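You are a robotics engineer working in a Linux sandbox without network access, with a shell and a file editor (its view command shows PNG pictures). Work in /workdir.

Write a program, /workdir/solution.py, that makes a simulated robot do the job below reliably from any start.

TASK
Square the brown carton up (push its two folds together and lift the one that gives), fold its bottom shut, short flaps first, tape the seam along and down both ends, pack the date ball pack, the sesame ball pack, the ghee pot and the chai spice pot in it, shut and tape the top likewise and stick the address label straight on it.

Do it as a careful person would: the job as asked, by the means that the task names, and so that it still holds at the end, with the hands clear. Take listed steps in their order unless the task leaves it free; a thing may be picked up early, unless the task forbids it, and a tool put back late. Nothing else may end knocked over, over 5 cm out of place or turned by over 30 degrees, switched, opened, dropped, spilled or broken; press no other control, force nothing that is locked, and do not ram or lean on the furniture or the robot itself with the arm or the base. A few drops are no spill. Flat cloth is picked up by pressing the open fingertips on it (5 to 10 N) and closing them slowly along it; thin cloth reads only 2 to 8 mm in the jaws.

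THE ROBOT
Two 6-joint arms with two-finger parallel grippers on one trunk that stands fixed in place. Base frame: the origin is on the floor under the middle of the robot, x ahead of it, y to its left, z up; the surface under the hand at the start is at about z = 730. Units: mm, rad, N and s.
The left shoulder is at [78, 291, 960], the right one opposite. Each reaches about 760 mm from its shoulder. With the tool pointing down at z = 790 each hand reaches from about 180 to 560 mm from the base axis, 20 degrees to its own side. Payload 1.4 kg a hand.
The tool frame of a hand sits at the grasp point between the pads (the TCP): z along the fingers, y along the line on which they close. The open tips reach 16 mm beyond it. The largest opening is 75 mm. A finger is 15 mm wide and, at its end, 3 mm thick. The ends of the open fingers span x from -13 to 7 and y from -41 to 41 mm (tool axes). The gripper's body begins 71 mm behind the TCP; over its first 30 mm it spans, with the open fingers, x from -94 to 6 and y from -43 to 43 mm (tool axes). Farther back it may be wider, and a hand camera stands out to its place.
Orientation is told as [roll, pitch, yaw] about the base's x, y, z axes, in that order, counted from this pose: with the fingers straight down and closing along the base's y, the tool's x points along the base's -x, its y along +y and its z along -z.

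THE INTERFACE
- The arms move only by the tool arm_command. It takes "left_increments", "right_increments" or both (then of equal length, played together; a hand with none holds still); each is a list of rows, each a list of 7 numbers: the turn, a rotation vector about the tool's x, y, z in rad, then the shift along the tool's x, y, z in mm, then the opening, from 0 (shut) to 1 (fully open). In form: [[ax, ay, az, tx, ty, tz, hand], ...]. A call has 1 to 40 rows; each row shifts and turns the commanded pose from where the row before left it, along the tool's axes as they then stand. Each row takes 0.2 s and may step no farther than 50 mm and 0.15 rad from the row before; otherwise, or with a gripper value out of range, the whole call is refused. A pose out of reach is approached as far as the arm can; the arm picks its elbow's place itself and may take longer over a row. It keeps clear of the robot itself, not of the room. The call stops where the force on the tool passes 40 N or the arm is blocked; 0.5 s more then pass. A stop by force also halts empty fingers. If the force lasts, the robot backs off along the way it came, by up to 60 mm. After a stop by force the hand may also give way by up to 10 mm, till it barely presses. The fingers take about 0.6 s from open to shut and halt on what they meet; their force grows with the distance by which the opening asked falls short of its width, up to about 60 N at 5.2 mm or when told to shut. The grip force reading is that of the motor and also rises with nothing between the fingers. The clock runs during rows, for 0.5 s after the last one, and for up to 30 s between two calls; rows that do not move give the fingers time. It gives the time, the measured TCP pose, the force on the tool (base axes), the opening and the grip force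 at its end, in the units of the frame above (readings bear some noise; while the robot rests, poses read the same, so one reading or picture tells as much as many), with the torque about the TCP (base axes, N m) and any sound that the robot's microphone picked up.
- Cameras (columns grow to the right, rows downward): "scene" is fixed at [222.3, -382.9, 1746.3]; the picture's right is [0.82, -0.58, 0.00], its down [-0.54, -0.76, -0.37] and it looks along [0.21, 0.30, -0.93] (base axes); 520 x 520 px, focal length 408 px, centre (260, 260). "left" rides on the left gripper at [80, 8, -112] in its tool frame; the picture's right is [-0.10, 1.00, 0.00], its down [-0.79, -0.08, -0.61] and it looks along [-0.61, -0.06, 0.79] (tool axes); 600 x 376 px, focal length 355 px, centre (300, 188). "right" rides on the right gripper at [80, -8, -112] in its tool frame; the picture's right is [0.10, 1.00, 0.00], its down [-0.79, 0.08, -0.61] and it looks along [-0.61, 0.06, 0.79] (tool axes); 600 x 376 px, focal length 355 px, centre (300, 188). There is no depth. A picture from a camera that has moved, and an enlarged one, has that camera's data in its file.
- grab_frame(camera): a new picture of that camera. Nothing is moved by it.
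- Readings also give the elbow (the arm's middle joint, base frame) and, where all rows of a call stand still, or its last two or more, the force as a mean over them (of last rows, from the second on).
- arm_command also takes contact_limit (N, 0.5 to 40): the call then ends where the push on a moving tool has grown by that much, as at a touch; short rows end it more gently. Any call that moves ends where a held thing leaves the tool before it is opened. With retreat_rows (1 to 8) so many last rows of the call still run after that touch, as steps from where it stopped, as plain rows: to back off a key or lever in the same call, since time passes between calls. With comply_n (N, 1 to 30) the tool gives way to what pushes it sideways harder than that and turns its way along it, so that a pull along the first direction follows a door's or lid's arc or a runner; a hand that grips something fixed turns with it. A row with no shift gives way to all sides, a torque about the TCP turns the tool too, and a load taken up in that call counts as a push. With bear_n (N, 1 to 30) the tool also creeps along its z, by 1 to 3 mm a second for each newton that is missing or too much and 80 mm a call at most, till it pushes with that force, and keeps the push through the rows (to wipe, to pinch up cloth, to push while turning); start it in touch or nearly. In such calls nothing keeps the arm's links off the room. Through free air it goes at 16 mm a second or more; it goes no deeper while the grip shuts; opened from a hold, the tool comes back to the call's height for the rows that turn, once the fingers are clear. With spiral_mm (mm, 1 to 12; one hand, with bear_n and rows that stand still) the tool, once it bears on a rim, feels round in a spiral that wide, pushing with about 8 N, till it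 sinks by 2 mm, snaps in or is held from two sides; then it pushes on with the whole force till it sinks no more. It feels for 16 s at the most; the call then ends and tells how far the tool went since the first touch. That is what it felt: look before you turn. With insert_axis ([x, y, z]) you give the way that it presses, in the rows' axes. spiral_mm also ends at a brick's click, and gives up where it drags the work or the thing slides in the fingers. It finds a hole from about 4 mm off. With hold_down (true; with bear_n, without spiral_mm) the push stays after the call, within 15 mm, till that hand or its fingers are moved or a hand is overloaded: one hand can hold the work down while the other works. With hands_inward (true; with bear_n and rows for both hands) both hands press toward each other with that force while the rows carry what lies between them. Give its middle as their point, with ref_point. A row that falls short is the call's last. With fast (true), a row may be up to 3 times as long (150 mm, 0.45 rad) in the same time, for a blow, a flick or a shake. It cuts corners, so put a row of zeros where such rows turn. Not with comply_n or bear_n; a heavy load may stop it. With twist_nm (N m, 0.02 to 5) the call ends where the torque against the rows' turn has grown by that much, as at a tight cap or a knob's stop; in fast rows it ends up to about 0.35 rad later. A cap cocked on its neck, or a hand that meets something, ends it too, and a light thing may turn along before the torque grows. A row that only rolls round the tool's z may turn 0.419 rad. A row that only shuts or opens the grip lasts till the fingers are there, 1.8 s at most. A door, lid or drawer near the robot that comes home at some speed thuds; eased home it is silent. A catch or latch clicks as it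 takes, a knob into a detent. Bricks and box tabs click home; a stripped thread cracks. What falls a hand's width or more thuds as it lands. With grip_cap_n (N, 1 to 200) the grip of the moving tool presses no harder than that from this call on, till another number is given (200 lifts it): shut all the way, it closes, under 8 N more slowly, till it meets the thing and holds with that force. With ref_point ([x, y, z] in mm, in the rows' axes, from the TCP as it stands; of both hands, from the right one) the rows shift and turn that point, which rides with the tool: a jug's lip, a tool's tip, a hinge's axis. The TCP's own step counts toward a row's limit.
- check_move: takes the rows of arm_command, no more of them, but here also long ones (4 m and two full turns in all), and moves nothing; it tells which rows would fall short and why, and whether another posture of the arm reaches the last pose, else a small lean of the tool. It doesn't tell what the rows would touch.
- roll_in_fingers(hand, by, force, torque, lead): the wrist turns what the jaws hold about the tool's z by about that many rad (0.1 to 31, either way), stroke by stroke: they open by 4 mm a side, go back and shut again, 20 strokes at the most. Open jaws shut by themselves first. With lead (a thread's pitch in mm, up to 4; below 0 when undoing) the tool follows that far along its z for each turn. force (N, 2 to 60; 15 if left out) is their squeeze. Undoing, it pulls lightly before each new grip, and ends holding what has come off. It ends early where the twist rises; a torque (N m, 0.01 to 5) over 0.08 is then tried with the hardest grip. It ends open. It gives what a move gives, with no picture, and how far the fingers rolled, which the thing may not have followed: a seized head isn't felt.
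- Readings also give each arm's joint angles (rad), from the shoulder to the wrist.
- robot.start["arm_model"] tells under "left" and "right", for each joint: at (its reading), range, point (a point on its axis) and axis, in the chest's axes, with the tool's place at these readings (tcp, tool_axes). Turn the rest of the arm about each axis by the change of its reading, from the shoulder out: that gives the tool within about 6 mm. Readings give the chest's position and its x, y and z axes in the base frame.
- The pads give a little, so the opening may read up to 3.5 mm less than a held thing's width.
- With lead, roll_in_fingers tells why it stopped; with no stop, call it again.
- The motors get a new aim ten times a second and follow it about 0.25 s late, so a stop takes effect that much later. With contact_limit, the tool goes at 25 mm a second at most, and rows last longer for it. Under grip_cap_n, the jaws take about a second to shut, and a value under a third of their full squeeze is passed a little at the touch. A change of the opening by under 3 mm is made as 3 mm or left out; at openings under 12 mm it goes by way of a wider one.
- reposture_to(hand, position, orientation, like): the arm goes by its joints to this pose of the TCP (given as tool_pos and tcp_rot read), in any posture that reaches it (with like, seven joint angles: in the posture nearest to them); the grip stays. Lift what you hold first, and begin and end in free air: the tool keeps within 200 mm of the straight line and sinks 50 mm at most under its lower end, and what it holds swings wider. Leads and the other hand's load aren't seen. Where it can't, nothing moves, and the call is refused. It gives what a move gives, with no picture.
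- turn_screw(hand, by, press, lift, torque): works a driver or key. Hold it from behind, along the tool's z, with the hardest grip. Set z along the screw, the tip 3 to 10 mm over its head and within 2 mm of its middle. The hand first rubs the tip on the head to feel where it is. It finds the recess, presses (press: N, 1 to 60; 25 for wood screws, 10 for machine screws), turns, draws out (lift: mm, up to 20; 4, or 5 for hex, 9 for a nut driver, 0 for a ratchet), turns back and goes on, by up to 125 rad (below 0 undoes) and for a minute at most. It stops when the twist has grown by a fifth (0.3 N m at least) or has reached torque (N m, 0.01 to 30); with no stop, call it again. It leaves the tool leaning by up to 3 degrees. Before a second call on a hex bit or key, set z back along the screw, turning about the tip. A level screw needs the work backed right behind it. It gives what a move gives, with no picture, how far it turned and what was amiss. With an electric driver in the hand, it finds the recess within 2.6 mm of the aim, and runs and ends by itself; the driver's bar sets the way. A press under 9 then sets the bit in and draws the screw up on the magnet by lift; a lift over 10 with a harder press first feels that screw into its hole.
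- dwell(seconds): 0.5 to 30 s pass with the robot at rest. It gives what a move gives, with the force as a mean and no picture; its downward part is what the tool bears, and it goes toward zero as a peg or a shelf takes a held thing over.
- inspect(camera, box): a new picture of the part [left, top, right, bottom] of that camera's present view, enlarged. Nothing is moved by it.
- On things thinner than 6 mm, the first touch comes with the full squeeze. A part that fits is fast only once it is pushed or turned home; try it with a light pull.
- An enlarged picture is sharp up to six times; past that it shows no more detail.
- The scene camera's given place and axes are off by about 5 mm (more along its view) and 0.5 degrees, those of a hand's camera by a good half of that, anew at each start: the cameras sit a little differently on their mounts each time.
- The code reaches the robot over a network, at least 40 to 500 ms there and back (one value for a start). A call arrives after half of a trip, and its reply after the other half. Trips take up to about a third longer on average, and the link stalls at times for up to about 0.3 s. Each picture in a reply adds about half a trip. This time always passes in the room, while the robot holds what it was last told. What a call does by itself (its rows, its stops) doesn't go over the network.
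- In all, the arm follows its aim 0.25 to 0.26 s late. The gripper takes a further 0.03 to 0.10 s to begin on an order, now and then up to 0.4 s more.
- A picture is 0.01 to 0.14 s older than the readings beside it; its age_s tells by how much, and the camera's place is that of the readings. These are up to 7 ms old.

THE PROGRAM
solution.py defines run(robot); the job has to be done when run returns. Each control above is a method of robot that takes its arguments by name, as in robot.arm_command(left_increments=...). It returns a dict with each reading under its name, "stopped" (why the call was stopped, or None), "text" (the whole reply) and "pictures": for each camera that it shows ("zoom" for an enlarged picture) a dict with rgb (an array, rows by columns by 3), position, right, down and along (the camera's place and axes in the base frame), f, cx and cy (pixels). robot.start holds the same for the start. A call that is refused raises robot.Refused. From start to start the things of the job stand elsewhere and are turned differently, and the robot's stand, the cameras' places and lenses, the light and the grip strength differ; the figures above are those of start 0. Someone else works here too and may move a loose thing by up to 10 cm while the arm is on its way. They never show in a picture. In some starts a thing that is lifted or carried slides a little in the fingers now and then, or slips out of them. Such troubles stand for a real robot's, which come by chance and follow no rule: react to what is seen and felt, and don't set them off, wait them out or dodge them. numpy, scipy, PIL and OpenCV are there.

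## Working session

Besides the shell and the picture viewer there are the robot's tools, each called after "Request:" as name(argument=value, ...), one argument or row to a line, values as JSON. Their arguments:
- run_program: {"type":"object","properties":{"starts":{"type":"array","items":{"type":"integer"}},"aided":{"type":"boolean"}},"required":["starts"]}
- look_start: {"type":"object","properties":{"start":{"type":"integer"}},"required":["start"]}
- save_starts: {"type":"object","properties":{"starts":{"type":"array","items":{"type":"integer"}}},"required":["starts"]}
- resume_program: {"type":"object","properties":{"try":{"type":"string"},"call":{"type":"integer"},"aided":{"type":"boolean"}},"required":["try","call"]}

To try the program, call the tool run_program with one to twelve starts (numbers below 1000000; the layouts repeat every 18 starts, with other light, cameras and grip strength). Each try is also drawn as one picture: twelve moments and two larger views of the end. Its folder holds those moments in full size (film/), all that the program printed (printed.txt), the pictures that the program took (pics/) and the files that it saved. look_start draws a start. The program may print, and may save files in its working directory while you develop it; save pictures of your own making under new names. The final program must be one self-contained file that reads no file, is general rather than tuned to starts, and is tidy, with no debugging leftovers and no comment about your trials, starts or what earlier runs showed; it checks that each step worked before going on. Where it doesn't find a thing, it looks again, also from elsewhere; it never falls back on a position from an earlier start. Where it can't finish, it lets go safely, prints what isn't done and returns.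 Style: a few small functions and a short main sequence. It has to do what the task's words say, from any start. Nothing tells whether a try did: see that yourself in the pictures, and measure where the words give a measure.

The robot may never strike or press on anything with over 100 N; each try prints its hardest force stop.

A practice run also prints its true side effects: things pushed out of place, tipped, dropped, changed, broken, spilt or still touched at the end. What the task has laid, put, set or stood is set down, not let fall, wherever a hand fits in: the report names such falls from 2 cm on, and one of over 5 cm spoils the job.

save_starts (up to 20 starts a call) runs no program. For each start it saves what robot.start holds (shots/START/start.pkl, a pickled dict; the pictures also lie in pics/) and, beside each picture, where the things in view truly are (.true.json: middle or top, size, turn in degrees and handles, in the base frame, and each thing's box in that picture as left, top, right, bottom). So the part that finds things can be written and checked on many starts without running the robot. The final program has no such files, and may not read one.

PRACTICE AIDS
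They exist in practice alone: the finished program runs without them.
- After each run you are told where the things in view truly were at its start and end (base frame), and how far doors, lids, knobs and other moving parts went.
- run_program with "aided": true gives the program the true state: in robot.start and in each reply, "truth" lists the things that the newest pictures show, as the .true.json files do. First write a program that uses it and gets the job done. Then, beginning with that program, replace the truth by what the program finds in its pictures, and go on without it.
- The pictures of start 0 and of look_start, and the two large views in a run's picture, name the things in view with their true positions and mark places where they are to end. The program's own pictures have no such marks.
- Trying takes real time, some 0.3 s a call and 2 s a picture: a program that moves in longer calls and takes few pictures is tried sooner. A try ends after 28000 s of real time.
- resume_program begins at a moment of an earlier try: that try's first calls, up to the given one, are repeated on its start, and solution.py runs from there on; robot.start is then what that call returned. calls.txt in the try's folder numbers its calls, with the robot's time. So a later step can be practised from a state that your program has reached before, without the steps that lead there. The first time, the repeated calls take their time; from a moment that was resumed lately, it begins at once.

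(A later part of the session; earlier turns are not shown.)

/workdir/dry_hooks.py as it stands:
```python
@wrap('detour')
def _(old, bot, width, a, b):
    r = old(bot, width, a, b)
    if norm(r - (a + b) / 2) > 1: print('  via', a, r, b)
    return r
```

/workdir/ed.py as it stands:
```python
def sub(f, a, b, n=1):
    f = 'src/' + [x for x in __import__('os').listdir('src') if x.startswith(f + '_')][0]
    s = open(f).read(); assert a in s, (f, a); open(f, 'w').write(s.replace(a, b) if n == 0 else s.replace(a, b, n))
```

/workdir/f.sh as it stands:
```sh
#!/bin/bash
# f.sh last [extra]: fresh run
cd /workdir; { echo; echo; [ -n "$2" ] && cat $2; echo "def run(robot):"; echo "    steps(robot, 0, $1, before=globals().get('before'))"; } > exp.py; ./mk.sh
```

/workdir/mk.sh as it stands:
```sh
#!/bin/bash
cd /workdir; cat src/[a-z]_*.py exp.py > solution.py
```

```bash
cd /workdir && cat runs/108*/log.txt | cut -c1-170 | tail -90; cat runs/108*/blk.txt | awk '$3==1' | head -20
```

```text
  see 428 carton sure 2.7 [ 462 -106  856  137] moved [0 0 0 0]
  T 428  c[ 455 -105  856] d[6 4 0] r[ 0  0 -1] w87.6 up[89 ? ? 51] dn[0 ? ? ?]
  see 433 tape g sure 2.5 [ 410 -485  759   25] moved [-4 -8  0  0]
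  grip 439 21.8 tilt 14 az 25 yaw -155 e [0.4 0.1 0.3]
  see 446 carton sure 1.9 [ 462 -106  856  136] moved [ 0  0  0 -1]
  T 446  c[ 456 -105  856] d[5 3 0] r[0 0 1] w87.6 up[89 96 53 51] dn[0 ? ? ?]
    452 g [-160    0  -48] at [-163   -4  -39] F [0. 0. 0.] felt [ 0.  -0.5 -1.7] trim 0.00 []
    453 g [-160    0  -48] at [-162   -1  -46] F [0. 0. 0.] felt [ 0.2 -0.5 -1.1] trim 0.24 []
    454 g [-160    0  -48] at [-162   -2  -45] F [0. 0. 0.] felt [ 0.1 -0.5 -1.5] trim 0.26 []
    455 g [-160    0  -48] at [-162   -2  -45] F [0. 0. 0.] felt [ 0.1 -0.5 -1.5] trim 0.26 []
    456 g [-160    0  -48] at [-161   -2  -48] F [0. 0. 0.] felt [ 0.1 -0.1 -1.5] trim 0.37 []
    457 g [-134    0  -48] at [-135    3  -56] F [0. 0. 0.] felt [-0.   0.3  0. ] trim 0.39 []
    458 g [-134    0  -48] at [-136    2  -49] F [0. 0. 0.] felt [ 0.2 -0.4 -0.6] trim 0.59 []
    459 g [-126    0  -48] at [-123    2  -49] F [ 2. -0.  0.] felt [ 2.  -0.3 -0.9] trim 0.67 []
    460 g [-126    0  -48] at [-124    1  -49] F [5. 0. 0.] felt [ 5.1 -0.4 -0.7] trim 0.77 ['rip']
    461 g [-126    0  -28] at [-122    1  -33] F [5. 0. 0.] felt [4.9 0.4 0.1] trim 0.76 ['rip']
    462 g [-126    0  -28] at [-121    1  -31] F [5. 0. 0.] felt [4.8 0.3 0.3] trim 0.77 []
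    463 g [-126    0  -28] at [-121   -1  -27] F [5. 0. 0.] felt [ 4.8  0.2 -0.2] trim 0.85 []
    464 g [-126    0   -8] at [-121   -1  -10] F [5. 0. 0.] felt [4.7 1.3 0.1] trim 0.92 ['rip']
    465 g [-126    0    6] at [-117   -1   12] F [ 0.5 -0.   0. ] felt [-0.1  0.2 -1.2] trim 0.77 []
    466 g [-126    0    6] at [-116    0   11] F [ 0.5 -0.   0. ] felt [-0.2 -0.6 -1.6] trim 1.00 []
    467 g [-126    0    6] at [-117    0    9] F [ 0.5 -0.   0. ] felt [-0.  -0.8 -1.3] trim 1.00 []
    468 g [-126    0    6] at [-118   -1    9] F [ 0.5 -0.   0. ] felt [-0.  -0.8 -1.4] trim 1.00 []
    469 g [-122    0   18] at [-125   -5   18] F [0. 0. 0.] felt [-0.1  0.5 -0.2] trim 1.00 []
    470 g [-122    0   18] at [-123   -1   16] F [0. 0. 0.] felt [0.  0.8 0.1] trim 0.83 []
    471 g [-99   0  17] at [-99   2  18] F [0. 0. 0.] felt [-0.2 -0.1 -0.8] trim 0.56 []
    472 g [-99   0  12] at [-97   3  10] F [ 0.  0. -2.] felt [-0.  -0.5 -2.2] trim 0.51 []
    473 g [-99   0  12] at [-99   1  11] F [ 0.  0. -2.] felt [ 0.  -0.9 -2.4] trim 0.67 []
    474 g [-99   0  12] at [-101   -2   11] F [ 0.  0. -8.] felt [-0.1 -0.2 -8. ] trim 0.68 ['rip']
    475 g [-75   0  12] at [-86  -2  11] F [ 0.  0. -8.] felt [ 0.5  0.6 -7.5] trim 0.70 []
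    476 g [-75   0  12] at [-80   0  11] F [ 0.  0. -8.] felt [ 0.9  0.6 -7.2] trim 0.54 ['rip']
    477 g [-75   0  12] at [-76   0  11] F [ 0.  0. -8.] felt [ 1.   0.7 -7.2] trim 0.43 []
    478 g [-45   0  12] at [-46   0  12] F [ 0.  0. -8.] felt [ 1.   0.7 -6.9] trim 0.31 ['rip']
    479 g [-20   0  12] at [-20   1  11] F [ 0.  0. -8.] felt [ 1.1  0.4 -7.1] trim 0.61 ['rip']
    486 g [10  0 11] at [15 -2 12] F [ 0.  0. -7.] felt [ 0.5  0.2 -6.8] trim 0.61 ['rip', 'rip']
    487 g [10  0 11] at [15 -1 12] F [ 0.  0. -7.] felt [ 0.1  0.3 -6.9] trim 0.67 []
    488 g [10  0 11] at [13 -1 12] F [ 0.  0. -7.] felt [ 0.   0.4 -6.8] trim 0.66 []
    489 g [10  0 11] at [13  0 12] F [ 0.  0. -7.] felt [-0.1  0.4 -6.9] trim 0.65 []
    490 g [40  0 11] at [34  2 12] F [ 0.  0. -7.] felt [ 0.7  0.6 -6.3] trim 0.68 ['rip']
    491 g [40  0 11] at [34  2 11] F [ 0.  0. -7.] felt [ 1.4  1.5 -5.4] trim 0.60 []
    492 g [40  0 11] at [37  1 12] F [ 0.  0. -7.] felt [ 1.6  1.6 -5.2] trim 0.57 []
    493 g [40  0 11] at [38  1 12] F [ 0.  0. -7.] felt [ 1.8  1.8 -5. ] trim 0.57 []
    494 g [70  0 11] at [77 -2 13] F [ 0.  0. -7.] felt [ 1.   1.1 -5.9] trim 0.56 ['rip', 'rip']
    495 g [70  0 11] at [76 -1 12] F [ 0.  0. -7.] felt [ 0.4  0.3 -6.5] trim 0.55 []
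    496 g [70  0 11] at [75 -2 12] F [ 0.  0. -7.] felt [ 0.   0.2 -6.5] trim 0.64 []
    497 g [70  0 11] at [73 -2 13] F [ 0.  0. -7.] felt [-0.2  0.3 -6.6] trim 0.69 []
    498 g [100   0  11] at [90  4 12] F [ 0.  0. -7.] felt [ 2.6  3.4 -3.4] trim 0.64 ['rip']
    499 g [100   0  11] at [95  3 12] F [ 0.  0. -7.] felt [ 2.4  2.6 -4.3] trim 0.62 []
    500 g [100   0  11] at [96  2 13] F [ 0.  0. -7.] felt [ 2.4  2.1 -5.1] trim 0.58 ['rip']
    501 g [100   0  11] at [98  1 12] F [ 0.  0. -7.] felt [ 2.6  2.  -5.3] trim 0.50 []
    502 g [102   0  11] at [106  -2  12] F [ 0.  0. -1.] felt [2.1 2.8 1.2] trim 0.46 []
    503 g [102   0  11] at [107  -3  12] F [ 0.  0. -1.] felt [1.8 3.1 1.3] trim 0.48 []
    504 g [102   0  11] at [107  -2  12] F [ 0.  0. -1.] felt [1.5 3.1 1.3] trim 0.48 []
    505 g [102   0  11] at [105  -2  12] F [ 0.  0. -1.] felt [1.5 3.4 1.6] trim 0.51 []
    506 g [118   0  15] at [115   3  15] F [0. 0. 0.] felt [1.9 3.2 2.8] trim 0.52 []
    507 g [118   0  15] at [117   1  17] F [0. 0. 0.] felt [1.6 2.8 2.1] trim 0.52 []
    508 g [133   0   9] at [132   1  11] F [0. 0. 0.] felt [2.  2.7 2.5] trim 0.51 []
    509 g [133   0 -13] at [134  -1  -9] F [0. 0. 0.] felt [1.8 2.3 2. ] trim 0.61 []
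    510 g [133   0 -13] at [133   1 -12] F [0. 0. 0.] felt [1.7 2.  1.8] trim 0.85 []
    511 g [126   0 -13] at [123   3 -12] F [-2.  0.  0.] felt [-0.1  1.8  1.9] trim 0.84 []
    512 g [126   0 -13] at [124   1 -12] F [-4.5 -0.   0. ] felt [-3.1  1.2  1.1] trim 0.87 ['rip']
    513 g [126   0 -31] at [124   0 -29] F [-4.5 -0.   0. ] felt [-3.5  0.8  0.7] trim 0.84 ['rip']
    514 g [126   0 -49] at [124   0 -47] F [-4.5 -0.   0. ] felt [-3.2  1.1  0.8] trim 0.84 ['rip']
    515 g [126   0 -49] at [123   2 -51] F [-1.  0.  0.] felt [0.4 1.2 0.9] trim 0.85 []
    516 g [140   0 -49] at [135   0 -50] F [0. 0. 0.] felt [2.7 3.1 2.1] trim 0.82 []
    517 g [140   0 -49] at [139   0 -50] F [0. 0. 0.] felt [2.9 3.3 2.8] trim 0.52 []
    521 g [165   0 -44] at [163  -1 -46] F [0. 0. 0.] felt [3.  3.8 2.7] trim 0.56 []
    522 g [195   0 -29] at [195  -2 -30] F [0. 0. 0.] felt [2.7 4.3 2.7] trim 0.61 []
    523 g [220   0  -4] at [218   1  -5] F [0. 0. 0.] felt [2.8 4.6 3.4] trim 0.64 ['snap']
  tape  R-124,-49 R-122,-33 R-121,-10 R-101,11 R-80,11 R-46,12 R-20,11 RR15,12 R34,12 RR77,13 R90,12 R96,13 R124,-12 R124,-29 R124,-47 S218,-5
#10 tape the bottom @427 t1028 cpu 11 m 0.13 s 4 g 22  rips 17 snaps 1
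  T 536 s10 c[ 452 -108  856] d[5 8 0] r[0 0 1] w87.4 up[90 ? ? ?] dn[0 ? ? ?]
END 11 @ 536
450 l 1 0 -0.001 0.073 0.032 0.157 -0.007 0.004 -36.0 36.0 -58.0
451 l 1 0 -0.0 0.098 0.035 0.196 -0.01 0.008 -45.0 45.0 -72.0
460 r 1 0 0.031 -0.041 0.013 0.035 -0.126 0.099 -31.0 33.0 16.0
461 r 1 0 0.028 -0.045 0.002 0.04 -0.132 0.095 -31.0 31.0 22.0
462 r 1 0 0.029 -0.049 0.006 0.034 -0.135 0.093 -32.0 32.0 23.0
463 r 1 0 0.029 -0.048 0.008 0.037 -0.131 0.09 -32.0 31.0 21.0
464 r 1 0 0.028 -0.049 -0.006 0.053 -0.129 0.088 -32.0 31.0 25.0
485 l 1 0 0.0 0.092 0.034 0.021 0.181 -0.053 -7.0 29.0 -69.0
512 r 1 0 -0.006 -0.02 0.017 -0.018 0.094 -0.12 9.0 -22.0 11.0
513 r 1 0 -0.008 -0.018 0.019 -0.016 0.091 -0.118 9.0 -22.0 9.0
514 r 1 0 -0.008 -0.014 0.021 -0.02 0.095 -0.115 10.0 -22.0 8.0
524 r 1 0 -0.634 0.546 0.051 0.184 -0.174 0.692 -93.0 -206.0 -227.0
```

```bash
cd /workdir && python3 - <<'E'
from ed import sub
sub('h', "(-126, 6, 182, (.5, 0)), (-122, 18, 178), (x, 17, 172)", "(-131, -2, 182), (-126, 19, 178), (x, 18, 172)")
E
./f.sh 30 && V=-1 timeout 500 python3 dry.py 0-21 5 2>&1 | tail -5
```

```text
#14 draw the packs clear of the flaps @347 t777 cpu 0 m 0.16 s -6l[ 523 -170  758] g 21 <<<
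  label turn 0.0
  label turn 0.0
END 22 @ 623
station [ 450. -100.  136.] [ 450. -100.  136.] real 129 MB 185
```

Request:
run_program(
  starts=[271,273,275,277,278,280,282,283,285,286,287],
  aided=true,
)

```text
start 271: the program ran to its end; ended at 2364 s after 1153 calls; force stops 0; side effects: none; picture: runs/109_start271/film.png
truly, at the start (base frame, mm): brown carton middle [327.0, -235.0, 732.0], turned -92.0 degrees; date ball pack middle [380.0, 35.0, 761.0], turned -148.0 degrees; brown carton inside top [282.0, -233.0, 808.0], turned -92.0 degrees; sesame ball pack middle [335.0, 106.0, 761.0], turned -148.0 degrees; ghee pot middle [322.0, 211.0, 763.0], turned -148.0 degrees; chai spice pot middle [246.0, 163.0, 761.0], turned -148.0 degrees; address label middle [587.0, -53.0, 805.0], turned -93.0 degrees; order board middle [327.0, 119.0, 736.0], turned -148.0 degrees; brown carton left wall middle [328.0, -199.0, 738.0], turned to 2.0 degrees (shut 90.0, open 0.0); brown carton left top flap middle [413.0, -202.0, 738.0], turned to 0.0 degrees (shut 90.0, open 0.0); brown carton left bottom flap middle [243.0, -196.0, 738.0], turned to 0.0 degrees (shut 90.0, open 0.0); brown carton front top flap middle [416.0, -238.0, 732.0], turned to 0.0 degrees (shut 90.0, open 0.0); brown carton front bottom flap middle [238.0, -231.0, 732.0], turned to 0.0 degrees (shut 90.0, open 0.0); brown carton back wall middle [322.0, -384.0, 741.0], turned to 178.0 degrees (shut 90.0, open 0.0); brown carton back top flap middle [410.0, -388.0, 741.0], turned to 0.0 degrees (shut 90.0, open 0.0); brown carton back bottom flap middle [233.0, -381.0, 741.0], turned to 0.0 degrees (shut 90.0, open 0.0)
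truly, at the end (base frame, mm): brown carton middle [466.0, -215.0, 782.0], turned -61.0 degrees; address label middle [425.0, -234.0, 835.0], turned -150.0 degrees; order board middle [327.0, 119.0, 736.0], turned -148.0 degrees
truly, parts that move: brown carton left wall turns from 90 (shut) to 0 (open) degrees: 2 at the start, 2 to 135 on the way, 87.4 at the end; brown carton left top flap turns from 90 (shut) to 0 (open) degrees: 0 at the start, 0 to 97.8 on the way, 89.7 at the end; brown carton left bottom flap turns from 90 (shut) to 0 (open) degrees: 0 at the start, 0 to 108.6 on the way, 89.7 at the end; brown carton front top flap turns from 90 (shut) to 0 (open) degrees: 0 at the start, -3.1 to 90.3 on the way, 90 at the end; brown carton front bottom flap turns from 90 (shut) to 0 (open) degrees: 0 at the start, -1.9 to 90.8 on the way, 90 at the end; brown carton back wall turns from 90 (shut) to 0 (open) degrees: 178 at the start, 45 to 178 on the way, 92.6 at the end; brown carton back top flap turns from 90 (shut) to 0 (open) degrees: 0 at the start, -2.2 to 90.4 on the way, 89.7 at the end; brown carton back bottom flap turns from 90 (shut) to 0 (open) degrees: 0 at the start, -2 to 90.2 on the way, 90 at the end
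  FAILED #9 @433 a hand is held up ['fold_shut:1542', 'fold_far_flap:1527', 'follow:815']
END 22 @ 1153

start 273: the program ran to its end; ended at 2333 s after 1316 calls; force stops 0; side effects: none; picture: runs/109_start273/film.png
truly, at the start (base frame, mm): brown carton middle [362.0, -220.0, 732.0], turned -112.0 degrees; date ball pack middle [320.0, 30.0, 761.0], turned -167.0 degrees; brown carton inside top [321.0, -204.0, 808.0], turned -112.0 degrees; sesame ball pack middle [301.0, 113.0, 761.0], turned -167.0 degrees; ghee pot middle [324.0, 216.0, 763.0], turned -167.0 degrees; chai spice pot middle [236.0, 196.0, 761.0], turned -167.0 degrees; address label middle [545.0, -45.0, 805.0], turned -102.0 degrees; order board middle [297.0, 128.0, 736.0], turned -167.0 degrees; brown carton left bottom flap middle [297.0, -156.0, 738.0], turned to 0.0 degrees (shut 90.0, open 0.0); brown carton front bottom flap middle [280.0, -187.0, 732.0], turned to 0.0 degrees (shut 90.0, open 0.0); brown carton left wall middle [375.0, -188.0, 738.0], turned to 2.0 degrees (shut 90.0, open 0.0); brown carton back bottom flap middle [224.0, -326.0, 741.0], turned to 0.0 degrees (shut 90.0, open 0.0); brown carton back wall middle [306.0, -359.0, 741.0], turned to 178.0 degrees (shut 90.0, open 0.0); brown carton left top flap middle [454.0, -219.0, 738.0], turned to 0.0 degrees (shut 90.0, open 0.0); label feeder middle [570.0, -51.0, 767.0], turned -102.0 degrees; brown carton front top flap middle [445.0, -253.0, 732.0], turned to 0.0 degrees (shut 90.0, open 0.0)
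truly, at the end (base frame, mm): brown carton middle [486.0, -159.0, 782.0], turned -55.0 degrees; address label middle [446.0, -185.0, 835.0], turned -144.0 degrees; order board middle [297.0, 128.0, 736.0], turned -167.0 degrees
truly, parts that move: brown carton left bottom flap turns from 90 (shut) to 0 (open) degrees: 0 at the start, -1.3 to 101.7 on the way, 89.7 at the end; brown carton front bottom flap turns from 90 (shut) to 0 (open) degrees: 0 at the start, -4.6 to 90.6 on the way, 90 at the end; brown carton left wall turns from 90 (shut) to 0 (open) degrees: 2 at the start, 2 to 135 on the way, 87.4 at the end; brown carton back bottom flap turns from 90 (shut) to 0 (open) degrees: 0 at the start, -4.8 to 90.3 on the way, 90 at the end; brown carton back wall turns from 90 (shut) to 0 (open) degrees: 178 at the start, 45 to 178 on the way, 92.6 at the end; brown carton left top flap turns from 90 (shut) to 0 (open) degrees: 0 at the start, 0 to 106.8 on the way, 89.9 at the end; brown carton front top flap turns from 90 (shut) to 0 (open) degrees: 0 at the start, 0 to 90.3 on the way, 90.2 at the end; brown carton back top flap turns from 90 (shut) to 0 (open) degrees: 0 at the start, -1.4 to 90.4 on the way, 89.9 at the end
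  FAILED #11 @585 it does not stand that way up ['turn_over:1360', 'stand:1352']
  FAILED #18 @1103 the tape was not heard to run all the way ['tape_seam:1744']
END 22 @ 1316

start 275: the program ran to its end; ended at 1386 s after 588 calls; force stops 0; side effects: none; picture: runs/109_start275/film.png
truly, at the start (base frame, mm): brown carton middle [472.0, -167.0, 732.0], turned -95.0 degrees; date ball pack middle [667.0, 157.0, 761.0], turned -115.0 degrees; brown carton inside top [427.0, -162.0, 808.0], turned -95.0 degrees; sesame ball pack middle [590.0, 194.0, 761.0], turned -115.0 degrees; ghee pot middle [523.0, 275.0, 763.0], turned -115.0 degrees; chai spice pot middle [485.0, 193.0, 761.0], turned -115.0 degrees; address label middle [744.0, -23.0, 805.0], turned -88.0 degrees; brown carton left bottom flap middle [390.0, -124.0, 738.0], turned to 0.0 degrees (shut 90.0, open 0.0); brown carton front bottom flap middle [383.0, -158.0, 732.0], turned to 0.0 degrees (shut 90.0, open 0.0); brown carton left wall middle [475.0, -132.0, 738.0], turned to 2.0 degrees (shut 90.0, open 0.0); brown carton back bottom flap middle [369.0, -307.0, 741.0], turned to 0.0 degrees (shut 90.0, open 0.0); brown carton back wall middle [458.0, -316.0, 741.0], turned to 178.0 degrees (shut 90.0, open 0.0); brown carton left top flap middle [559.0, -140.0, 738.0], turned to 0.0 degrees (shut 90.0, open 0.0); brown carton front top flap middle [560.0, -175.0, 732.0], turned to 0.0 degrees (shut 90.0, open 0.0); brown carton back top flap middle [546.0, -324.0, 741.0], turned to 0.0 degrees (shut 90.0, open 0.0); order board middle [576.0, 200.0, 736.0], turned -115.0 degrees
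truly, at the end (base frame, mm): brown carton middle [668.0, -614.0, 856.0], turned 32.0 degrees; date ball pack middle [667.0, 157.0, 761.0], turned -115.0 degrees; brown carton inside top [627.0, -549.0, 901.0], turned 32.0 degrees; sesame ball pack middle [590.0, 194.0, 761.0], turned -115.0 degrees; ghee pot middle [523.0, 275.0, 763.0], turned -115.0 degrees; chai spice pot middle [485.0, 193.0, 761.0], turned -115.0 degrees; address label middle [744.0, -23.0, 805.0], turned -88.0 degrees; order board middle [576.0, 200.0, 736.0], turned -115.0 degrees; red tape gun middle [417.0, -486.0, 759.0], turned 25.0 degrees; brown carton back wall middle [586.0, -483.0, 856.0], turned to 90.3 degrees (shut 90.0, open 0.0); brown carton back bottom flap middle [602.0, -508.0, 931.0], turned to 51.1 degrees (shut 90.0, open 0.0)
truly, parts that move: brown carton left bottom flap turns from 90 (shut) to 0 (open) degrees: 0 at the start, 0 to 105.5 on the way, 87.2 at the end; brown carton front bottom flap turns from 90 (shut) to 0 (open) degrees: 0 at the start, -2.7 to 90.7 on the way, 50.9 at the end; brown carton left wall turns from 90 (shut) to 0 (open) degrees: 2 at the start, 2 to 135 on the way, 89.7 at the end; brown carton back bottom flap turns from 90 (shut) to 0 (open) degrees: 0 at the start, -1.9 to 90.4 on the way, 51.1 at the end; brown carton back wall turns from 90 (shut) to 0 (open) degrees: 178 at the start, 45 to 178 on the way, 90.3 at the end; brown carton left top flap turns from 90 (shut) to 0 (open) degrees: 0 at the start, 0 to 0.1 on the way, 0.1 at the end; brown carton front top flap turns from 90 (shut) to 0 (open) degrees: 0 at the start, 0 to 10 on the way, 0.7 at the end; brown carton back top flap turns from 90 (shut) to 0 (open) degrees: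 0 at the start, -3.1 to 7.5 on the way, -0.8 at the end
  FAILED #10 @514 the tape was not heard to run all the way ['tape_seam:1744']
  FAILED #10 @537 the carton is not to be seen ['tape_seam:1701', 'bring:1367', 'locate:946']
  FAILED #10 @562 the carton is not to be seen ['tape_seam:1701', 'bring:1367', 'locate:946']
  FAILED #10 @587 the carton is not to be seen ['tape_seam:1701', 'bring:1367', 'locate:946']

start 277: the program ran to its end; ended at 1921 s after 1093 calls; force stops 0; side effects: none; picture: runs/109_start277/film.png
truly, at the start (base frame, mm): brown carton middle [392.0, -111.0, 732.0], turned -111.0 degrees; date ball pack middle [320.0, 127.0, 761.0], turned 161.0 degrees; brown carton inside top [350.0, -95.0, 808.0], turned -111.0 degrees; sesame ball pack middle [347.0, 208.0, 761.0], turned 161.0 degrees; ghee pot middle [421.0, 283.0, 763.0], turned 161.0 degrees; chai spice pot middle [335.0, 312.0, 761.0], turned 161.0 degrees; address label middle [632.0, 49.0, 805.0], turned -104.0 degrees; brown carton left bottom flap middle [325.0, -48.0, 738.0], turned to 0.0 degrees (shut 90.0, open 0.0); order board middle [352.0, 222.0, 736.0], turned 161.0 degrees; brown carton front bottom flap middle [309.0, -80.0, 732.0], turned to 0.0 degrees (shut 90.0, open 0.0); brown carton left wall middle [404.0, -78.0, 738.0], turned to 2.0 degrees (shut 90.0, open 0.0); brown carton back bottom flap middle [255.0, -220.0, 741.0], turned to 0.0 degrees (shut 90.0, open 0.0); brown carton back wall middle [339.0, -251.0, 741.0], turned to 178.0 degrees (shut 90.0, open 0.0); brown carton left top flap middle [484.0, -108.0, 738.0], turned to 0.0 degrees (shut 90.0, open 0.0); brown carton front top flap middle [475.0, -143.0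, 732.0], turned to 0.0 degrees (shut 90.0, open 0.0); brown carton right wall middle [326.0, -284.0, 734.0], turned to 2.0 degrees (shut 90.0, open 0.0)
truly, at the end (base frame, mm): brown carton middle [495.0, -49.0, 782.0], turned -44.0 degrees; address label middle [459.0, -82.0, 835.0], turned -135.0 degrees; order board middle [352.0, 222.0, 736.0], turned 161.0 degrees
truly, parts that move: brown carton left bottom flap turns from 90 (shut) to 0 (open) degrees: 0 at the start, 0 to 115.2 on the way, 89.7 at the end; brown carton front bottom flap turns from 90 (shut) to 0 (open) degrees: 0 at the start, -2.8 to 90.6 on the way, 90 at the end; brown carton left wall turns from 90 (shut) to 0 (open) degrees: 2 at the start, 2 to 135 on the way, 87.4 at the end; brown carton back bottom flap turns from 90 (shut) to 0 (open) degrees: 0 at the start, -2 to 90.3 on the way, 90 at the end; brown carton back wall turns from 90 (shut) to 0 (open) degrees: 178 at the start, 45 to 178 on the way, 92.6 at the end; brown carton left top flap turns from 90 (shut) to 0 (open) degrees: 0 at the start, 0 to 98 on the way, 89.8 at the end; brown carton front top flap turns from 90 (shut) to 0 (open) degrees: 0 at the start, -2.7 to 90.3 on the way, 90.2 at the end; brown carton right wall turns from 90 (shut) to 0 (open) degrees: 2 at the start, 2 to 135 on the way, 87.4 at the end
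END 22 @ 1093

start 278: the program ran to its end; ended at 1938 s after 1088 calls; force stops 0; side effects: none; picture: runs/109_start278/film.png
truly, at the start (base frame, mm): brown carton middle [397.0, -88.0, 732.0], turned -104.0 degrees; date ball pack middle [422.0, 142.0, 761.0], turned -153.0 degrees; brown carton inside top [354.0, -77.0, 808.0], turned -104.0 degrees; sesame ball pack middle [383.0, 217.0, 761.0], turned -153.0 degrees; ghee pot middle [380.0, 322.0, 763.0], turned -153.0 degrees; chai spice pot middle [300.0, 281.0, 761.0], turned -153.0 degrees; address label middle [612.0, 22.0, 805.0], turned -66.0 degrees; order board middle [376.0, 231.0, 736.0], turned -153.0 degrees; brown carton left bottom flap middle [323.0, -33.0, 738.0], turned to 0.0 degrees (shut 90.0, open 0.0); brown carton front bottom flap middle [311.0, -66.0, 732.0], turned to 0.0 degrees (shut 90.0, open 0.0); brown carton left wall middle [405.0, -54.0, 738.0], turned to 2.0 degrees (shut 90.0, open 0.0); brown carton back bottom flap middle [274.0, -211.0, 741.0], turned to 0.0 degrees (shut 90.0, open 0.0); brown carton back wall middle [360.0, -233.0, 741.0], turned to 178.0 degrees (shut 90.0, open 0.0); brown carton left top flap middle [488.0, -75.0, 738.0], turned to 0.0 degrees (shut 90.0, open 0.0); brown carton front top flap middle [483.0, -110.0, 732.0], turned to 0.0 degrees (shut 90.0, open 0.0); brown carton back top flap middle [446.0, -255.0, 741.0], turned to 0.0 degrees (shut 90.0, open 0.0)
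truly, at the end (base frame, mm): brown carton middle [501.0, -42.0, 782.0], turned -44.0 degrees; address label middle [468.0, -71.0, 835.0], turned -132.0 degrees; order board middle [376.0, 231.0, 736.0], turned -153.0 degrees; brown carton left wall middle [370.0, -23.0, 782.0], turned to 87.4 degrees (shut 90.0, open 0.0); brown carton left top flap middle [398.0, -48.0, 829.0], turned to 89.8 degrees (shut 90.0, open 0.0)
truly, parts that move: brown carton left bottom flap turns from 90 (shut) to 0 (open) degrees: 0 at the start, 0 to 106 on the way, 89.7 at the end; brown carton front bottom flap turns from 90 (shut) to 0 (open) degrees: 0 at the start, -2.6 to 90.7 on the way, 90 at the end; brown carton left wall turns from 90 (shut) to 0 (open) degrees: 2 at the start, 2 to 135 on the way, 87.4 at the end; brown carton back bottom flap turns from 90 (shut) to 0 (open) degrees: 0 at the start, -1.7 to 90.3 on the way, 90 at the end; brown carton back wall turns from 90 (shut) to 0 (open) degrees: 178 at the start, 45 to 178 on the way, 92.6 at the end; brown carton left top flap turns from 90 (shut) to 0 (open) degrees: 0 at the start, 0 to 97.9 on the way, 89.8 at the end; brown carton front top flap turns from 90 (shut) to 0 (open) degrees: 0 at the start, -0.2 to 90.3 on the way, 90.2 at the end; brown carton back top flap turns from 90 (shut) to 0 (open) degrees: 0 at the start, -1.3 to 90.4 on the way, 90.2 at the end
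  FAILED #18 @879 the tape gun has slipped from the fingers ['tape_seam:1725', 'start:834', 'travel:827', 'move:744', 'heed:763']
END 22 @ 1088

start 280: the program ran to its end; ended at 2045 s after 1066 calls; force stops 0; side effects: none; picture: runs/109_start280/film.png
truly, at the start (base frame, mm): date ball pack middle [609.0, 225.0, 761.0], turned -105.0 degrees; brown carton inside top [385.0, -95.0, 808.0], turned -90.0 degrees; sesame ball pack middle [527.0, 247.0, 761.0], turned -105.0 degrees; ghee pot middle [447.0, 316.0, 763.0], turned -105.0 degrees; chai spice pot middle [424.0, 229.0, 761.0], turned -105.0 degrees; address label middle [644.0, 30.0, 805.0], turned -90.0 degrees; brown carton left bottom flap middle [345.0, -60.0, 738.0], turned to 0.0 degrees (shut 90.0, open 0.0); brown carton front bottom flap middle [341.0, -95.0, 732.0], turned to 0.0 degrees (shut 90.0, open 0.0); brown carton left wall middle [430.0, -60.0, 738.0], turned to 2.0 degrees (shut 90.0, open 0.0); brown carton back bottom flap middle [341.0, -245.0, 741.0], turned to 0.0 degrees (shut 90.0, open 0.0); brown carton back wall middle [430.0, -245.0, 741.0], turned to 178.0 degrees (shut 90.0, open 0.0); brown carton left top flap middle [515.0, -60.0, 738.0], turned to 0.0 degrees (shut 90.0, open 0.0); brown carton front top flap middle [519.0, -95.0, 732.0], turned to 0.0 degrees (shut 90.0, open 0.0); brown carton back top flap middle [519.0, -245.0, 741.0], turned to 0.0 degrees (shut 90.0, open 0.0); order board middle [513.0, 251.0, 736.0], turned -105.0 degrees
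truly, at the end (base frame, mm): brown carton middle [496.0, -43.0, 782.0], turned -43.0 degrees; address label middle [458.0, -74.0, 835.0], turned -133.0 degrees; order board middle [513.0, 251.0, 736.0], turned -105.0 degrees; brown carton left wall middle [364.0, -25.0, 782.0], turned to 87.4 degrees (shut 90.0, open 0.0); brown carton left top flap middle [393.0, -50.0, 829.0], turned to 89.9 degrees (shut 90.0, open 0.0)
truly, parts that move: brown carton left bottom flap turns from 90 (shut) to 0 (open) degrees: 0 at the start, 0 to 102.7 on the way, 89.7 at the end; brown carton front bottom flap turns from 90 (shut) to 0 (open) degrees: 0 at the start, -2.5 to 90.6 on the way, 90 at the end; brown carton left wall turns from 90 (shut) to 0 (open) degrees: 2 at the start, 2 to 135 on the way, 87.4 at the end; brown carton back bottom flap turns from 90 (shut) to 0 (open) degrees: 0 at the start, -1.8 to 90.3 on the way, 90 at the end; brown carton back wall turns from 90 (shut) to 0 (open) degrees: 178 at the start, 45 to 178 on the way, 92.6 at the end; brown carton left top flap turns from 90 (shut) to 0 (open) degrees: 0 at the start, 0 to 97.9 on the way, 89.9 at the end; brown carton front top flap turns from 90 (shut) to 0 (open) degrees: 0 at the start, 0 to 90.3 on the way, 90.2 at the end; brown carton back top flap turns from 90 (shut) to 0 (open) degrees: 0 at the start, -0.9 to 90.5 on the way, 89.9 at the end
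solution.py:2034: RuntimeWarning: invalid value encountered in arccos
  z = R[:, 2]; return f'tilt {np.degrees(np.arccos(-z[2])):.0f} az {heading(z):.0f} yaw {np.degrees(Rotation.from_matrix(R @ DOWN).as_euler("xyz")[2]):.0f}'
END 22 @ 1066

start 282: the program ran to its end; ended at 2072 s after 1072 calls; force stops 0; side effects: none; picture: runs/109_start282/film.png
truly, at the start (base frame, mm): date ball pack middle [545.0, 310.0, 761.0], turned -17.0 degrees; brown carton inside top [459.0, -127.0, 808.0], turned -97.0 degrees; sesame ball pack middle [520.0, 229.0, 761.0], turned -17.0 degrees; ghee pot middle [448.0, 152.0, 763.0], turned -17.0 degrees; chai spice pot middle [534.0, 125.0, 761.0], turned -17.0 degrees; address label middle [716.0, 37.0, 805.0], turned -78.0 degrees; brown carton left bottom flap middle [423.0, -87.0, 738.0], turned to 0.0 degrees (shut 90.0, open 0.0); brown carton front bottom flap middle [415.0, -121.0, 732.0], turned to 0.0 degrees (shut 90.0, open 0.0); brown carton back bottom flap middle [396.0, -270.0, 741.0], turned to 0.0 degrees (shut 90.0, open 0.0); brown carton left wall middle [507.0, -97.0, 738.0], turned to 2.0 degrees (shut 90.0, open 0.0); brown carton back wall middle [484.0, -281.0, 741.0], turned to 178.0 degrees (shut 90.0, open 0.0); brown carton left top flap middle [591.0, -108.0, 738.0], turned to 0.0 degrees (shut 90.0, open 0.0); brown carton front top flap middle [591.0, -143.0, 732.0], turned to 0.0 degrees (shut 90.0, open 0.0); order board middle [515.0, 215.0, 736.0], turned -17.0 degrees
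truly, at the end (base frame, mm): brown carton middle [417.0, -63.0, 782.0], turned -32.0 degrees; address label middle [445.0, -40.0, 821.0], turned -126.0 degrees; order board middle [515.0, 215.0, 736.0], turned -17.0 degrees; label feeder middle [459.0, -4.0, 767.0], turned -112.0 degrees; brown carton left top flap middle [318.0, -89.0, 829.0], turned to 89.7 degrees (shut 90.0, open 0.0); brown carton left wall middle [284.0, -71.0, 782.0], turned to 87.5 degrees (shut 90.0, open 0.0)
truly, parts that move: brown carton left bottom flap turns from 90 (shut) to 0 (open) degrees: 0 at the start, 0 to 114.4 on the way, 89.7 at the end; brown carton front bottom flap turns from 90 (shut) to 0 (open) degrees: 0 at the start, -3.1 to 90.6 on the way, 89.9 at the end; brown carton back bottom flap turns from 90 (shut) to 0 (open) degrees: 0 at the start, -2.3 to 90.3 on the way, 89.9 at the end; brown carton left wall turns from 90 (shut) to 0 (open) degrees: 2 at the start, 2 to 135 on the way, 87.5 at the end; brown carton back wall turns from 90 (shut) to 0 (open) degrees: 178 at the start, 45 to 178 on the way, 92.5 at the end; brown carton left top flap turns from 90 (shut) to 0 (open) degrees: 0 at the start, 0 to 98 on the way, 89.7 at the end; brown carton front top flap turns from 90 (shut) to 0 (open) degrees: 0 at the start, -0.5 to 90.3 on the way, 90 at the end; brown carton back top flap turns from 90 (shut) to 0 (open) degrees: 0 at the start, -2 to 90.4 on the way, 89.6 at the end
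END 22 @ 1072

start 283: the program ran to its end; ended at 2236 s after 1119 calls; force stops 0; side effects: none; picture: runs/109_start283/film.png
truly, at the start (base frame, mm): brown carton middle [442.0, -160.0, 732.0], turned -64.0 degrees; date ball pack middle [489.0, 282.0, 761.0], turned -15.0 degrees; brown carton inside top [402.0, -180.0, 808.0], turned -64.0 degrees; sesame ball pack middle [467.0, 200.0, 761.0], turned -15.0 degrees; ghee pot middle [399.0, 119.0, 763.0], turned -15.0 degrees; chai spice pot middle [486.0, 96.0, 761.0], turned -15.0 degrees; address label middle [648.0, -32.0, 805.0], turned -97.0 degrees; brown carton left bottom flap middle [351.0, -166.0, 738.0], turned to 0.0 degrees (shut 90.0, open 0.0); brown carton front bottom flap middle [362.0, -199.0, 732.0], turned to 0.0 degrees (shut 90.0, open 0.0); brown carton left wall middle [427.0, -129.0, 738.0], turned to 2.0 degrees (shut 90.0, open 0.0); brown carton left top flap middle [503.0, -92.0, 738.0], turned to 0.0 degrees (shut 90.0, open 0.0); brown carton back bottom flap middle [428.0, -334.0, 741.0], turned to 0.0 degrees (shut 90.0, open 0.0); brown carton front top flap middle [522.0, -122.0, 732.0], turned to 0.0 degrees (shut 90.0, open 0.0); brown carton back wall middle [508.0, -295.0, 741.0], turned to 178.0 degrees (shut 90.0, open 0.0); brown carton back top flap middle [588.0, -257.0, 741.0], turned to 0.0 degrees (shut 90.0, open 0.0); order board middle [463.0, 185.0, 736.0], turned -15.0 degrees
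truly, at the end (base frame, mm): brown carton middle [489.0, -43.0, 782.0], turned -39.0 degrees; address label middle [455.0, -75.0, 835.0], turned -130.0 degrees; order board middle [463.0, 185.0, 736.0], turned -15.0 degrees; brown carton left wall middle [356.0, -34.0, 782.0], turned to 87.4 degrees (shut 90.0, open 0.0); brown carton left top flap middle [387.0, -57.0, 829.0], turned to 89.7 degrees (shut 90.0, open 0.0); brown carton front top flap middle [465.0, -73.0, 833.0], turned to 90.0 degrees (shut 90.0, open 0.0)
truly, parts that move: brown carton left bottom flap turns from 90 (shut) to 0 (open) degrees: 0 at the start, 0 to 104.8 on the way, 89.7 at the end; brown carton front bottom flap turns from 90 (shut) to 0 (open) degrees: 0 at the start, -2.5 to 90.8 on the way, 90 at the end; brown carton left wall turns from 90 (shut) to 0 (open) degrees: 2 at the start, 2 to 135 on the way, 87.4 at the end; brown carton left top flap turns from 90 (shut) to 0 (open) degrees: 0 at the start, 0 to 97.9 on the way, 89.7 at the end; brown carton back bottom flap turns from 90 (shut) to 0 (open) degrees: 0 at the start, -2 to 90.3 on the way, 90 at the end; brown carton front top flap turns from 90 (shut) to 0 (open) degrees: 0 at the start, -1.7 to 90.3 on the way, 90 at the end; brown carton back wall turns from 90 (shut) to 0 (open) degrees: 178 at the start, 45 to 178 on the way, 92.6 at the end; brown carton back top flap turns from 90 (shut) to 0 (open) degrees: 0 at the start, 0 to 90.5 on the way, 89.7 at the end
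END 22 @ 1119

start 285: the program ran to its end; ended at 2085 s after 1188 calls; force stops 0; side effects: none; picture: runs/109_start285/film.png
truly, at the start (base frame, mm): date ball pack middle [400.0, 287.0, 761.0], turned 41.0 degrees; brown carton inside top [440.0, -116.0, 808.0], turned -89.0 degrees; sesame ball pack middle [455.0, 222.0, 761.0], turned 41.0 degrees; ghee pot middle [483.0, 121.0, 763.0], turned 41.0 degrees; chai spice pot middle [551.0, 180.0, 761.0], turned 41.0 degrees; address label middle [718.0, 19.0, 805.0], turned -75.0 degrees; brown carton front bottom flap middle [396.0, -117.0, 732.0], turned to 0.0 degrees (shut 90.0, open 0.0); brown carton left bottom flap middle [399.0, -82.0, 738.0], turned to 0.0 degrees (shut 90.0, open 0.0); brown carton back bottom flap middle [398.0, -267.0, 741.0], turned to 0.0 degrees (shut 90.0, open 0.0); brown carton left wall middle [484.0, -80.0, 738.0], turned to 2.0 degrees (shut 90.0, open 0.0); brown carton back wall middle [487.0, -265.0, 741.0], turned to 178.0 degrees (shut 90.0, open 0.0); brown carton front top flap middle [573.0, -114.0, 732.0], turned to 0.0 degrees (shut 90.0, open 0.0); brown carton left top flap middle [569.0, -79.0, 738.0], turned to 0.0 degrees (shut 90.0, open 0.0); brown carton back top flap middle [576.0, -264.0, 741.0], turned to 0.0 degrees (shut 90.0, open 0.0); red tape gun middle [505.0, -447.0, 759.0], turned -9.0 degrees; order board middle [465.0, 211.0, 736.0], turned 41.0 degrees
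truly, at the end (base frame, mm): brown carton middle [510.0, -48.0, 782.0], turned -47.0 degrees; address label middle [472.0, -79.0, 835.0], turned -138.0 degrees; order board middle [465.0, 211.0, 736.0], turned 41.0 degrees; brown carton left wall middle [377.0, -20.0, 782.0], turned to 90.1 degrees (shut 90.0, open 0.0); brown carton left top flap middle [403.0, -47.0, 829.0], turned to 89.8 degrees (shut 90.0, open 0.0)
truly, parts that move: brown carton front bottom flap turns from 90 (shut) to 0 (open) degrees: 0 at the start, -3.6 to 90.4 on the way, 90 at the end; brown carton left bottom flap turns from 90 (shut) to 0 (open) degrees: 0 at the start, 0 to 113.9 on the way, 89.7 at the end; brown carton back bottom flap turns from 90 (shut) to 0 (open) degrees: 0 at the start, -2.8 to 90.3 on the way, 90 at the end; brown carton left wall turns from 90 (shut) to 0 (open) degrees: 2 at the start, 2 to 135 on the way, 90.1 at the end; brown carton back wall turns from 90 (shut) to 0 (open) degrees: 178 at the start, 45 to 178 on the way, 89.9 at the end; brown carton front top flap turns from 90 (shut) to 0 (open) degrees: 0 at the start, -0.6 to 90.3 on the way, 90.1 at the end; brown carton left top flap turns from 90 (shut) to 0 (open) degrees: 0 at the start, 0 to 97.9 on the way, 89.8 at the end; brown carton back top flap turns from 90 (shut) to 0 (open) degrees: 0 at the start, -1 to 90.3 on the way, 89.9 at the end
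  FAILED #14 @684 a hand is held up ['pull_packs:1840', 'follow:815']
END 22 @ 1188

start 286: the program ran to its end; ended at 2680 s after 1241 calls; force stops 0; side effects: none; picture: runs/109_start286/film.png
truly, at the start (base frame, mm): brown carton middle [393.0, -279.0, 732.0], turned -104.0 degrees; date ball pack middle [405.0, 150.0, 761.0], turned 22.0 degrees; brown carton inside top [350.0, -268.0, 808.0], turned -104.0 degrees; sesame ball pack middle [437.0, 71.0, 761.0], turned 22.0 degrees; ghee pot middle [432.0, -34.0, 763.0], turned 22.0 degrees; chai spice pot middle [515.0, 1.0, 761.0], turned 22.0 degrees; address label middle [634.0, -97.0, 805.0], turned -101.0 degrees; brown carton left bottom flap middle [319.0, -224.0, 738.0], turned to 0.0 degrees (shut 90.0, open 0.0); brown carton front bottom flap middle [307.0, -257.0, 732.0], turned to 0.0 degrees (shut 90.0, open 0.0); brown carton left wall middle [401.0, -245.0, 738.0], turned to 2.0 degrees (shut 90.0, open 0.0); order board middle [443.0, 57.0, 736.0], turned 22.0 degrees; brown carton left top flap middle [484.0, -265.0, 738.0], turned to 0.0 degrees (shut 90.0, open 0.0); brown carton front top flap middle [479.0, -300.0, 732.0], turned to 0.0 degrees (shut 90.0, open 0.0); brown carton back bottom flap middle [270.0, -403.0, 741.0], turned to 0.0 degrees (shut 90.0, open 0.0); brown carton back wall middle [357.0, -424.0, 741.0], turned to 178.0 degrees (shut 90.0, open 0.0); brown carton back top flap middle [443.0, -446.0, 741.0], turned to 0.0 degrees (shut 90.0, open 0.0)
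truly, at the end (base frame, mm): brown carton middle [545.0, -183.0, 782.0], turned -54.0 degrees; address label middle [503.0, -203.0, 835.0], turned -144.0 degrees; order board middle [443.0, 57.0, 736.0], turned 22.0 degrees
truly, parts that move: brown carton left bottom flap turns from 90 (shut) to 0 (open) degrees: 0 at the start, 0 to 115.4 on the way, 89.7 at the end; brown carton front bottom flap turns from 90 (shut) to 0 (open) degrees: 0 at the start, -3.1 to 90.9 on the way, 90 at the end; brown carton left wall turns from 90 (shut) to 0 (open) degrees: 2 at the start, 2 to 135 on the way, 87.8 at the end; brown carton left top flap turns from 90 (shut) to 0 (open) degrees: 0 at the start, 0 to 99.5 on the way, 89.8 at the end; brown carton front top flap turns from 90 (shut) to 0 (open) degrees: 0 at the start, -3.6 to 90.3 on the way, 90.1 at the end; brown carton back bottom flap turns from 90 (shut) to 0 (open) degrees: 0 at the start, -2.2 to 90.3 on the way, 90 at the end; brown carton back wall turns from 90 (shut) to 0 (open) degrees: 178 at the start, 45 to 178 on the way, 92.2 at the end; brown carton back top flap turns from 90 (shut) to 0 (open) degrees: 0 at the start, -2.1 to 90.3 on the way, 89.7 at the end
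  FAILED #9 @423 a hand is held up ['fold_shut:1542', 'fold_far_flap:1527', 'follow:815']
  FAILED #15 @734 the ghee pot has slipped from the fingers ['pack:1820', 'travel:827', 'move:744', 'heed:763']
END 22 @ 1241

start 287: the program ran to its end; ended at 2050 s after 1132 calls; force stops 0; side effects: none; picture: runs/109_start287/film.png
truly, at the start (base frame, mm): brown carton middle [480.0, -203.0, 732.0], turned -85.0 degrees; date ball pack middle [356.0, 173.0, 761.0], turned 39.0 degrees; brown carton inside top [436.0, -207.0, 808.0], turned -85.0 degrees; sesame ball pack middle [410.0, 107.0, 761.0], turned 39.0 degrees; ghee pot middle [434.0, 5.0, 763.0], turned 39.0 degrees; chai spice pot middle [504.0, 62.0, 761.0], turned 39.0 degrees; address label middle [663.0, -50.0, 805.0], turned -102.0 degrees; brown carton left bottom flap middle [393.0, -175.0, 738.0], turned to 0.0 degrees (shut 90.0, open 0.0); brown carton front bottom flap middle [392.0, -210.0, 732.0], turned to 0.0 degrees (shut 90.0, open 0.0); brown carton left wall middle [477.0, -168.0, 738.0], turned to 2.0 degrees (shut 90.0, open 0.0); order board middle [419.0, 96.0, 736.0], turned 39.0 degrees; brown carton back bottom flap middle [404.0, -360.0, 741.0], turned to 0.0 degrees (shut 90.0, open 0.0); brown carton left top flap middle [562.0, -161.0, 738.0], turned to 0.0 degrees (shut 90.0, open 0.0); brown carton front top flap middle [569.0, -196.0, 732.0], turned to 0.0 degrees (shut 90.0, open 0.0); brown carton back wall middle [493.0, -353.0, 741.0], turned to 178.0 degrees (shut 90.0, open 0.0); brown carton back top flap middle [581.0, -345.0, 741.0], turned to 0.0 degrees (shut 90.0, open 0.0)
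truly, at the end (base frame, mm): brown carton middle [511.0, -167.0, 782.0], turned -50.0 degrees; address label middle [474.0, -196.0, 835.0], turned -140.0 degrees; order board middle [419.0, 96.0, 736.0], turned 39.0 degrees
truly, parts that move: brown carton left bottom flap turns from 90 (shut) to 0 (open) degrees: 0 at the start, 0 to 106.3 on the way, 89.7 at the end; brown carton front bottom flap turns from 90 (shut) to 0 (open) degrees: 0 at the start, -2.3 to 90.7 on the way, 90 at the end; brown carton left wall turns from 90 (shut) to 0 (open) degrees: 2 at the start, 2 to 135 on the way, 87.4 at the end; brown carton back bottom flap turns from 90 (shut) to 0 (open) degrees: 0 at the start, -1.5 to 90.3 on the way, 90 at the end; brown carton left top flap turns from 90 (shut) to 0 (open) degrees: 0 at the start, 0 to 98.1 on the way, 89.9 at the end; brown carton front top flap turns from 90 (shut) to 0 (open) degrees: 0 at the start, 0 to 90.3 on the way, 90.2 at the end; brown carton back wall turns from 90 (shut) to 0 (open) degrees: 178 at the start, 45 to 178 on the way, 92.6 at the end; brown carton back top flap turns from 90 (shut) to 0 (open) degrees: 0 at the start, -1.7 to 90.3 on the way, 89.8 at the end
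END 22 @ 1132
```

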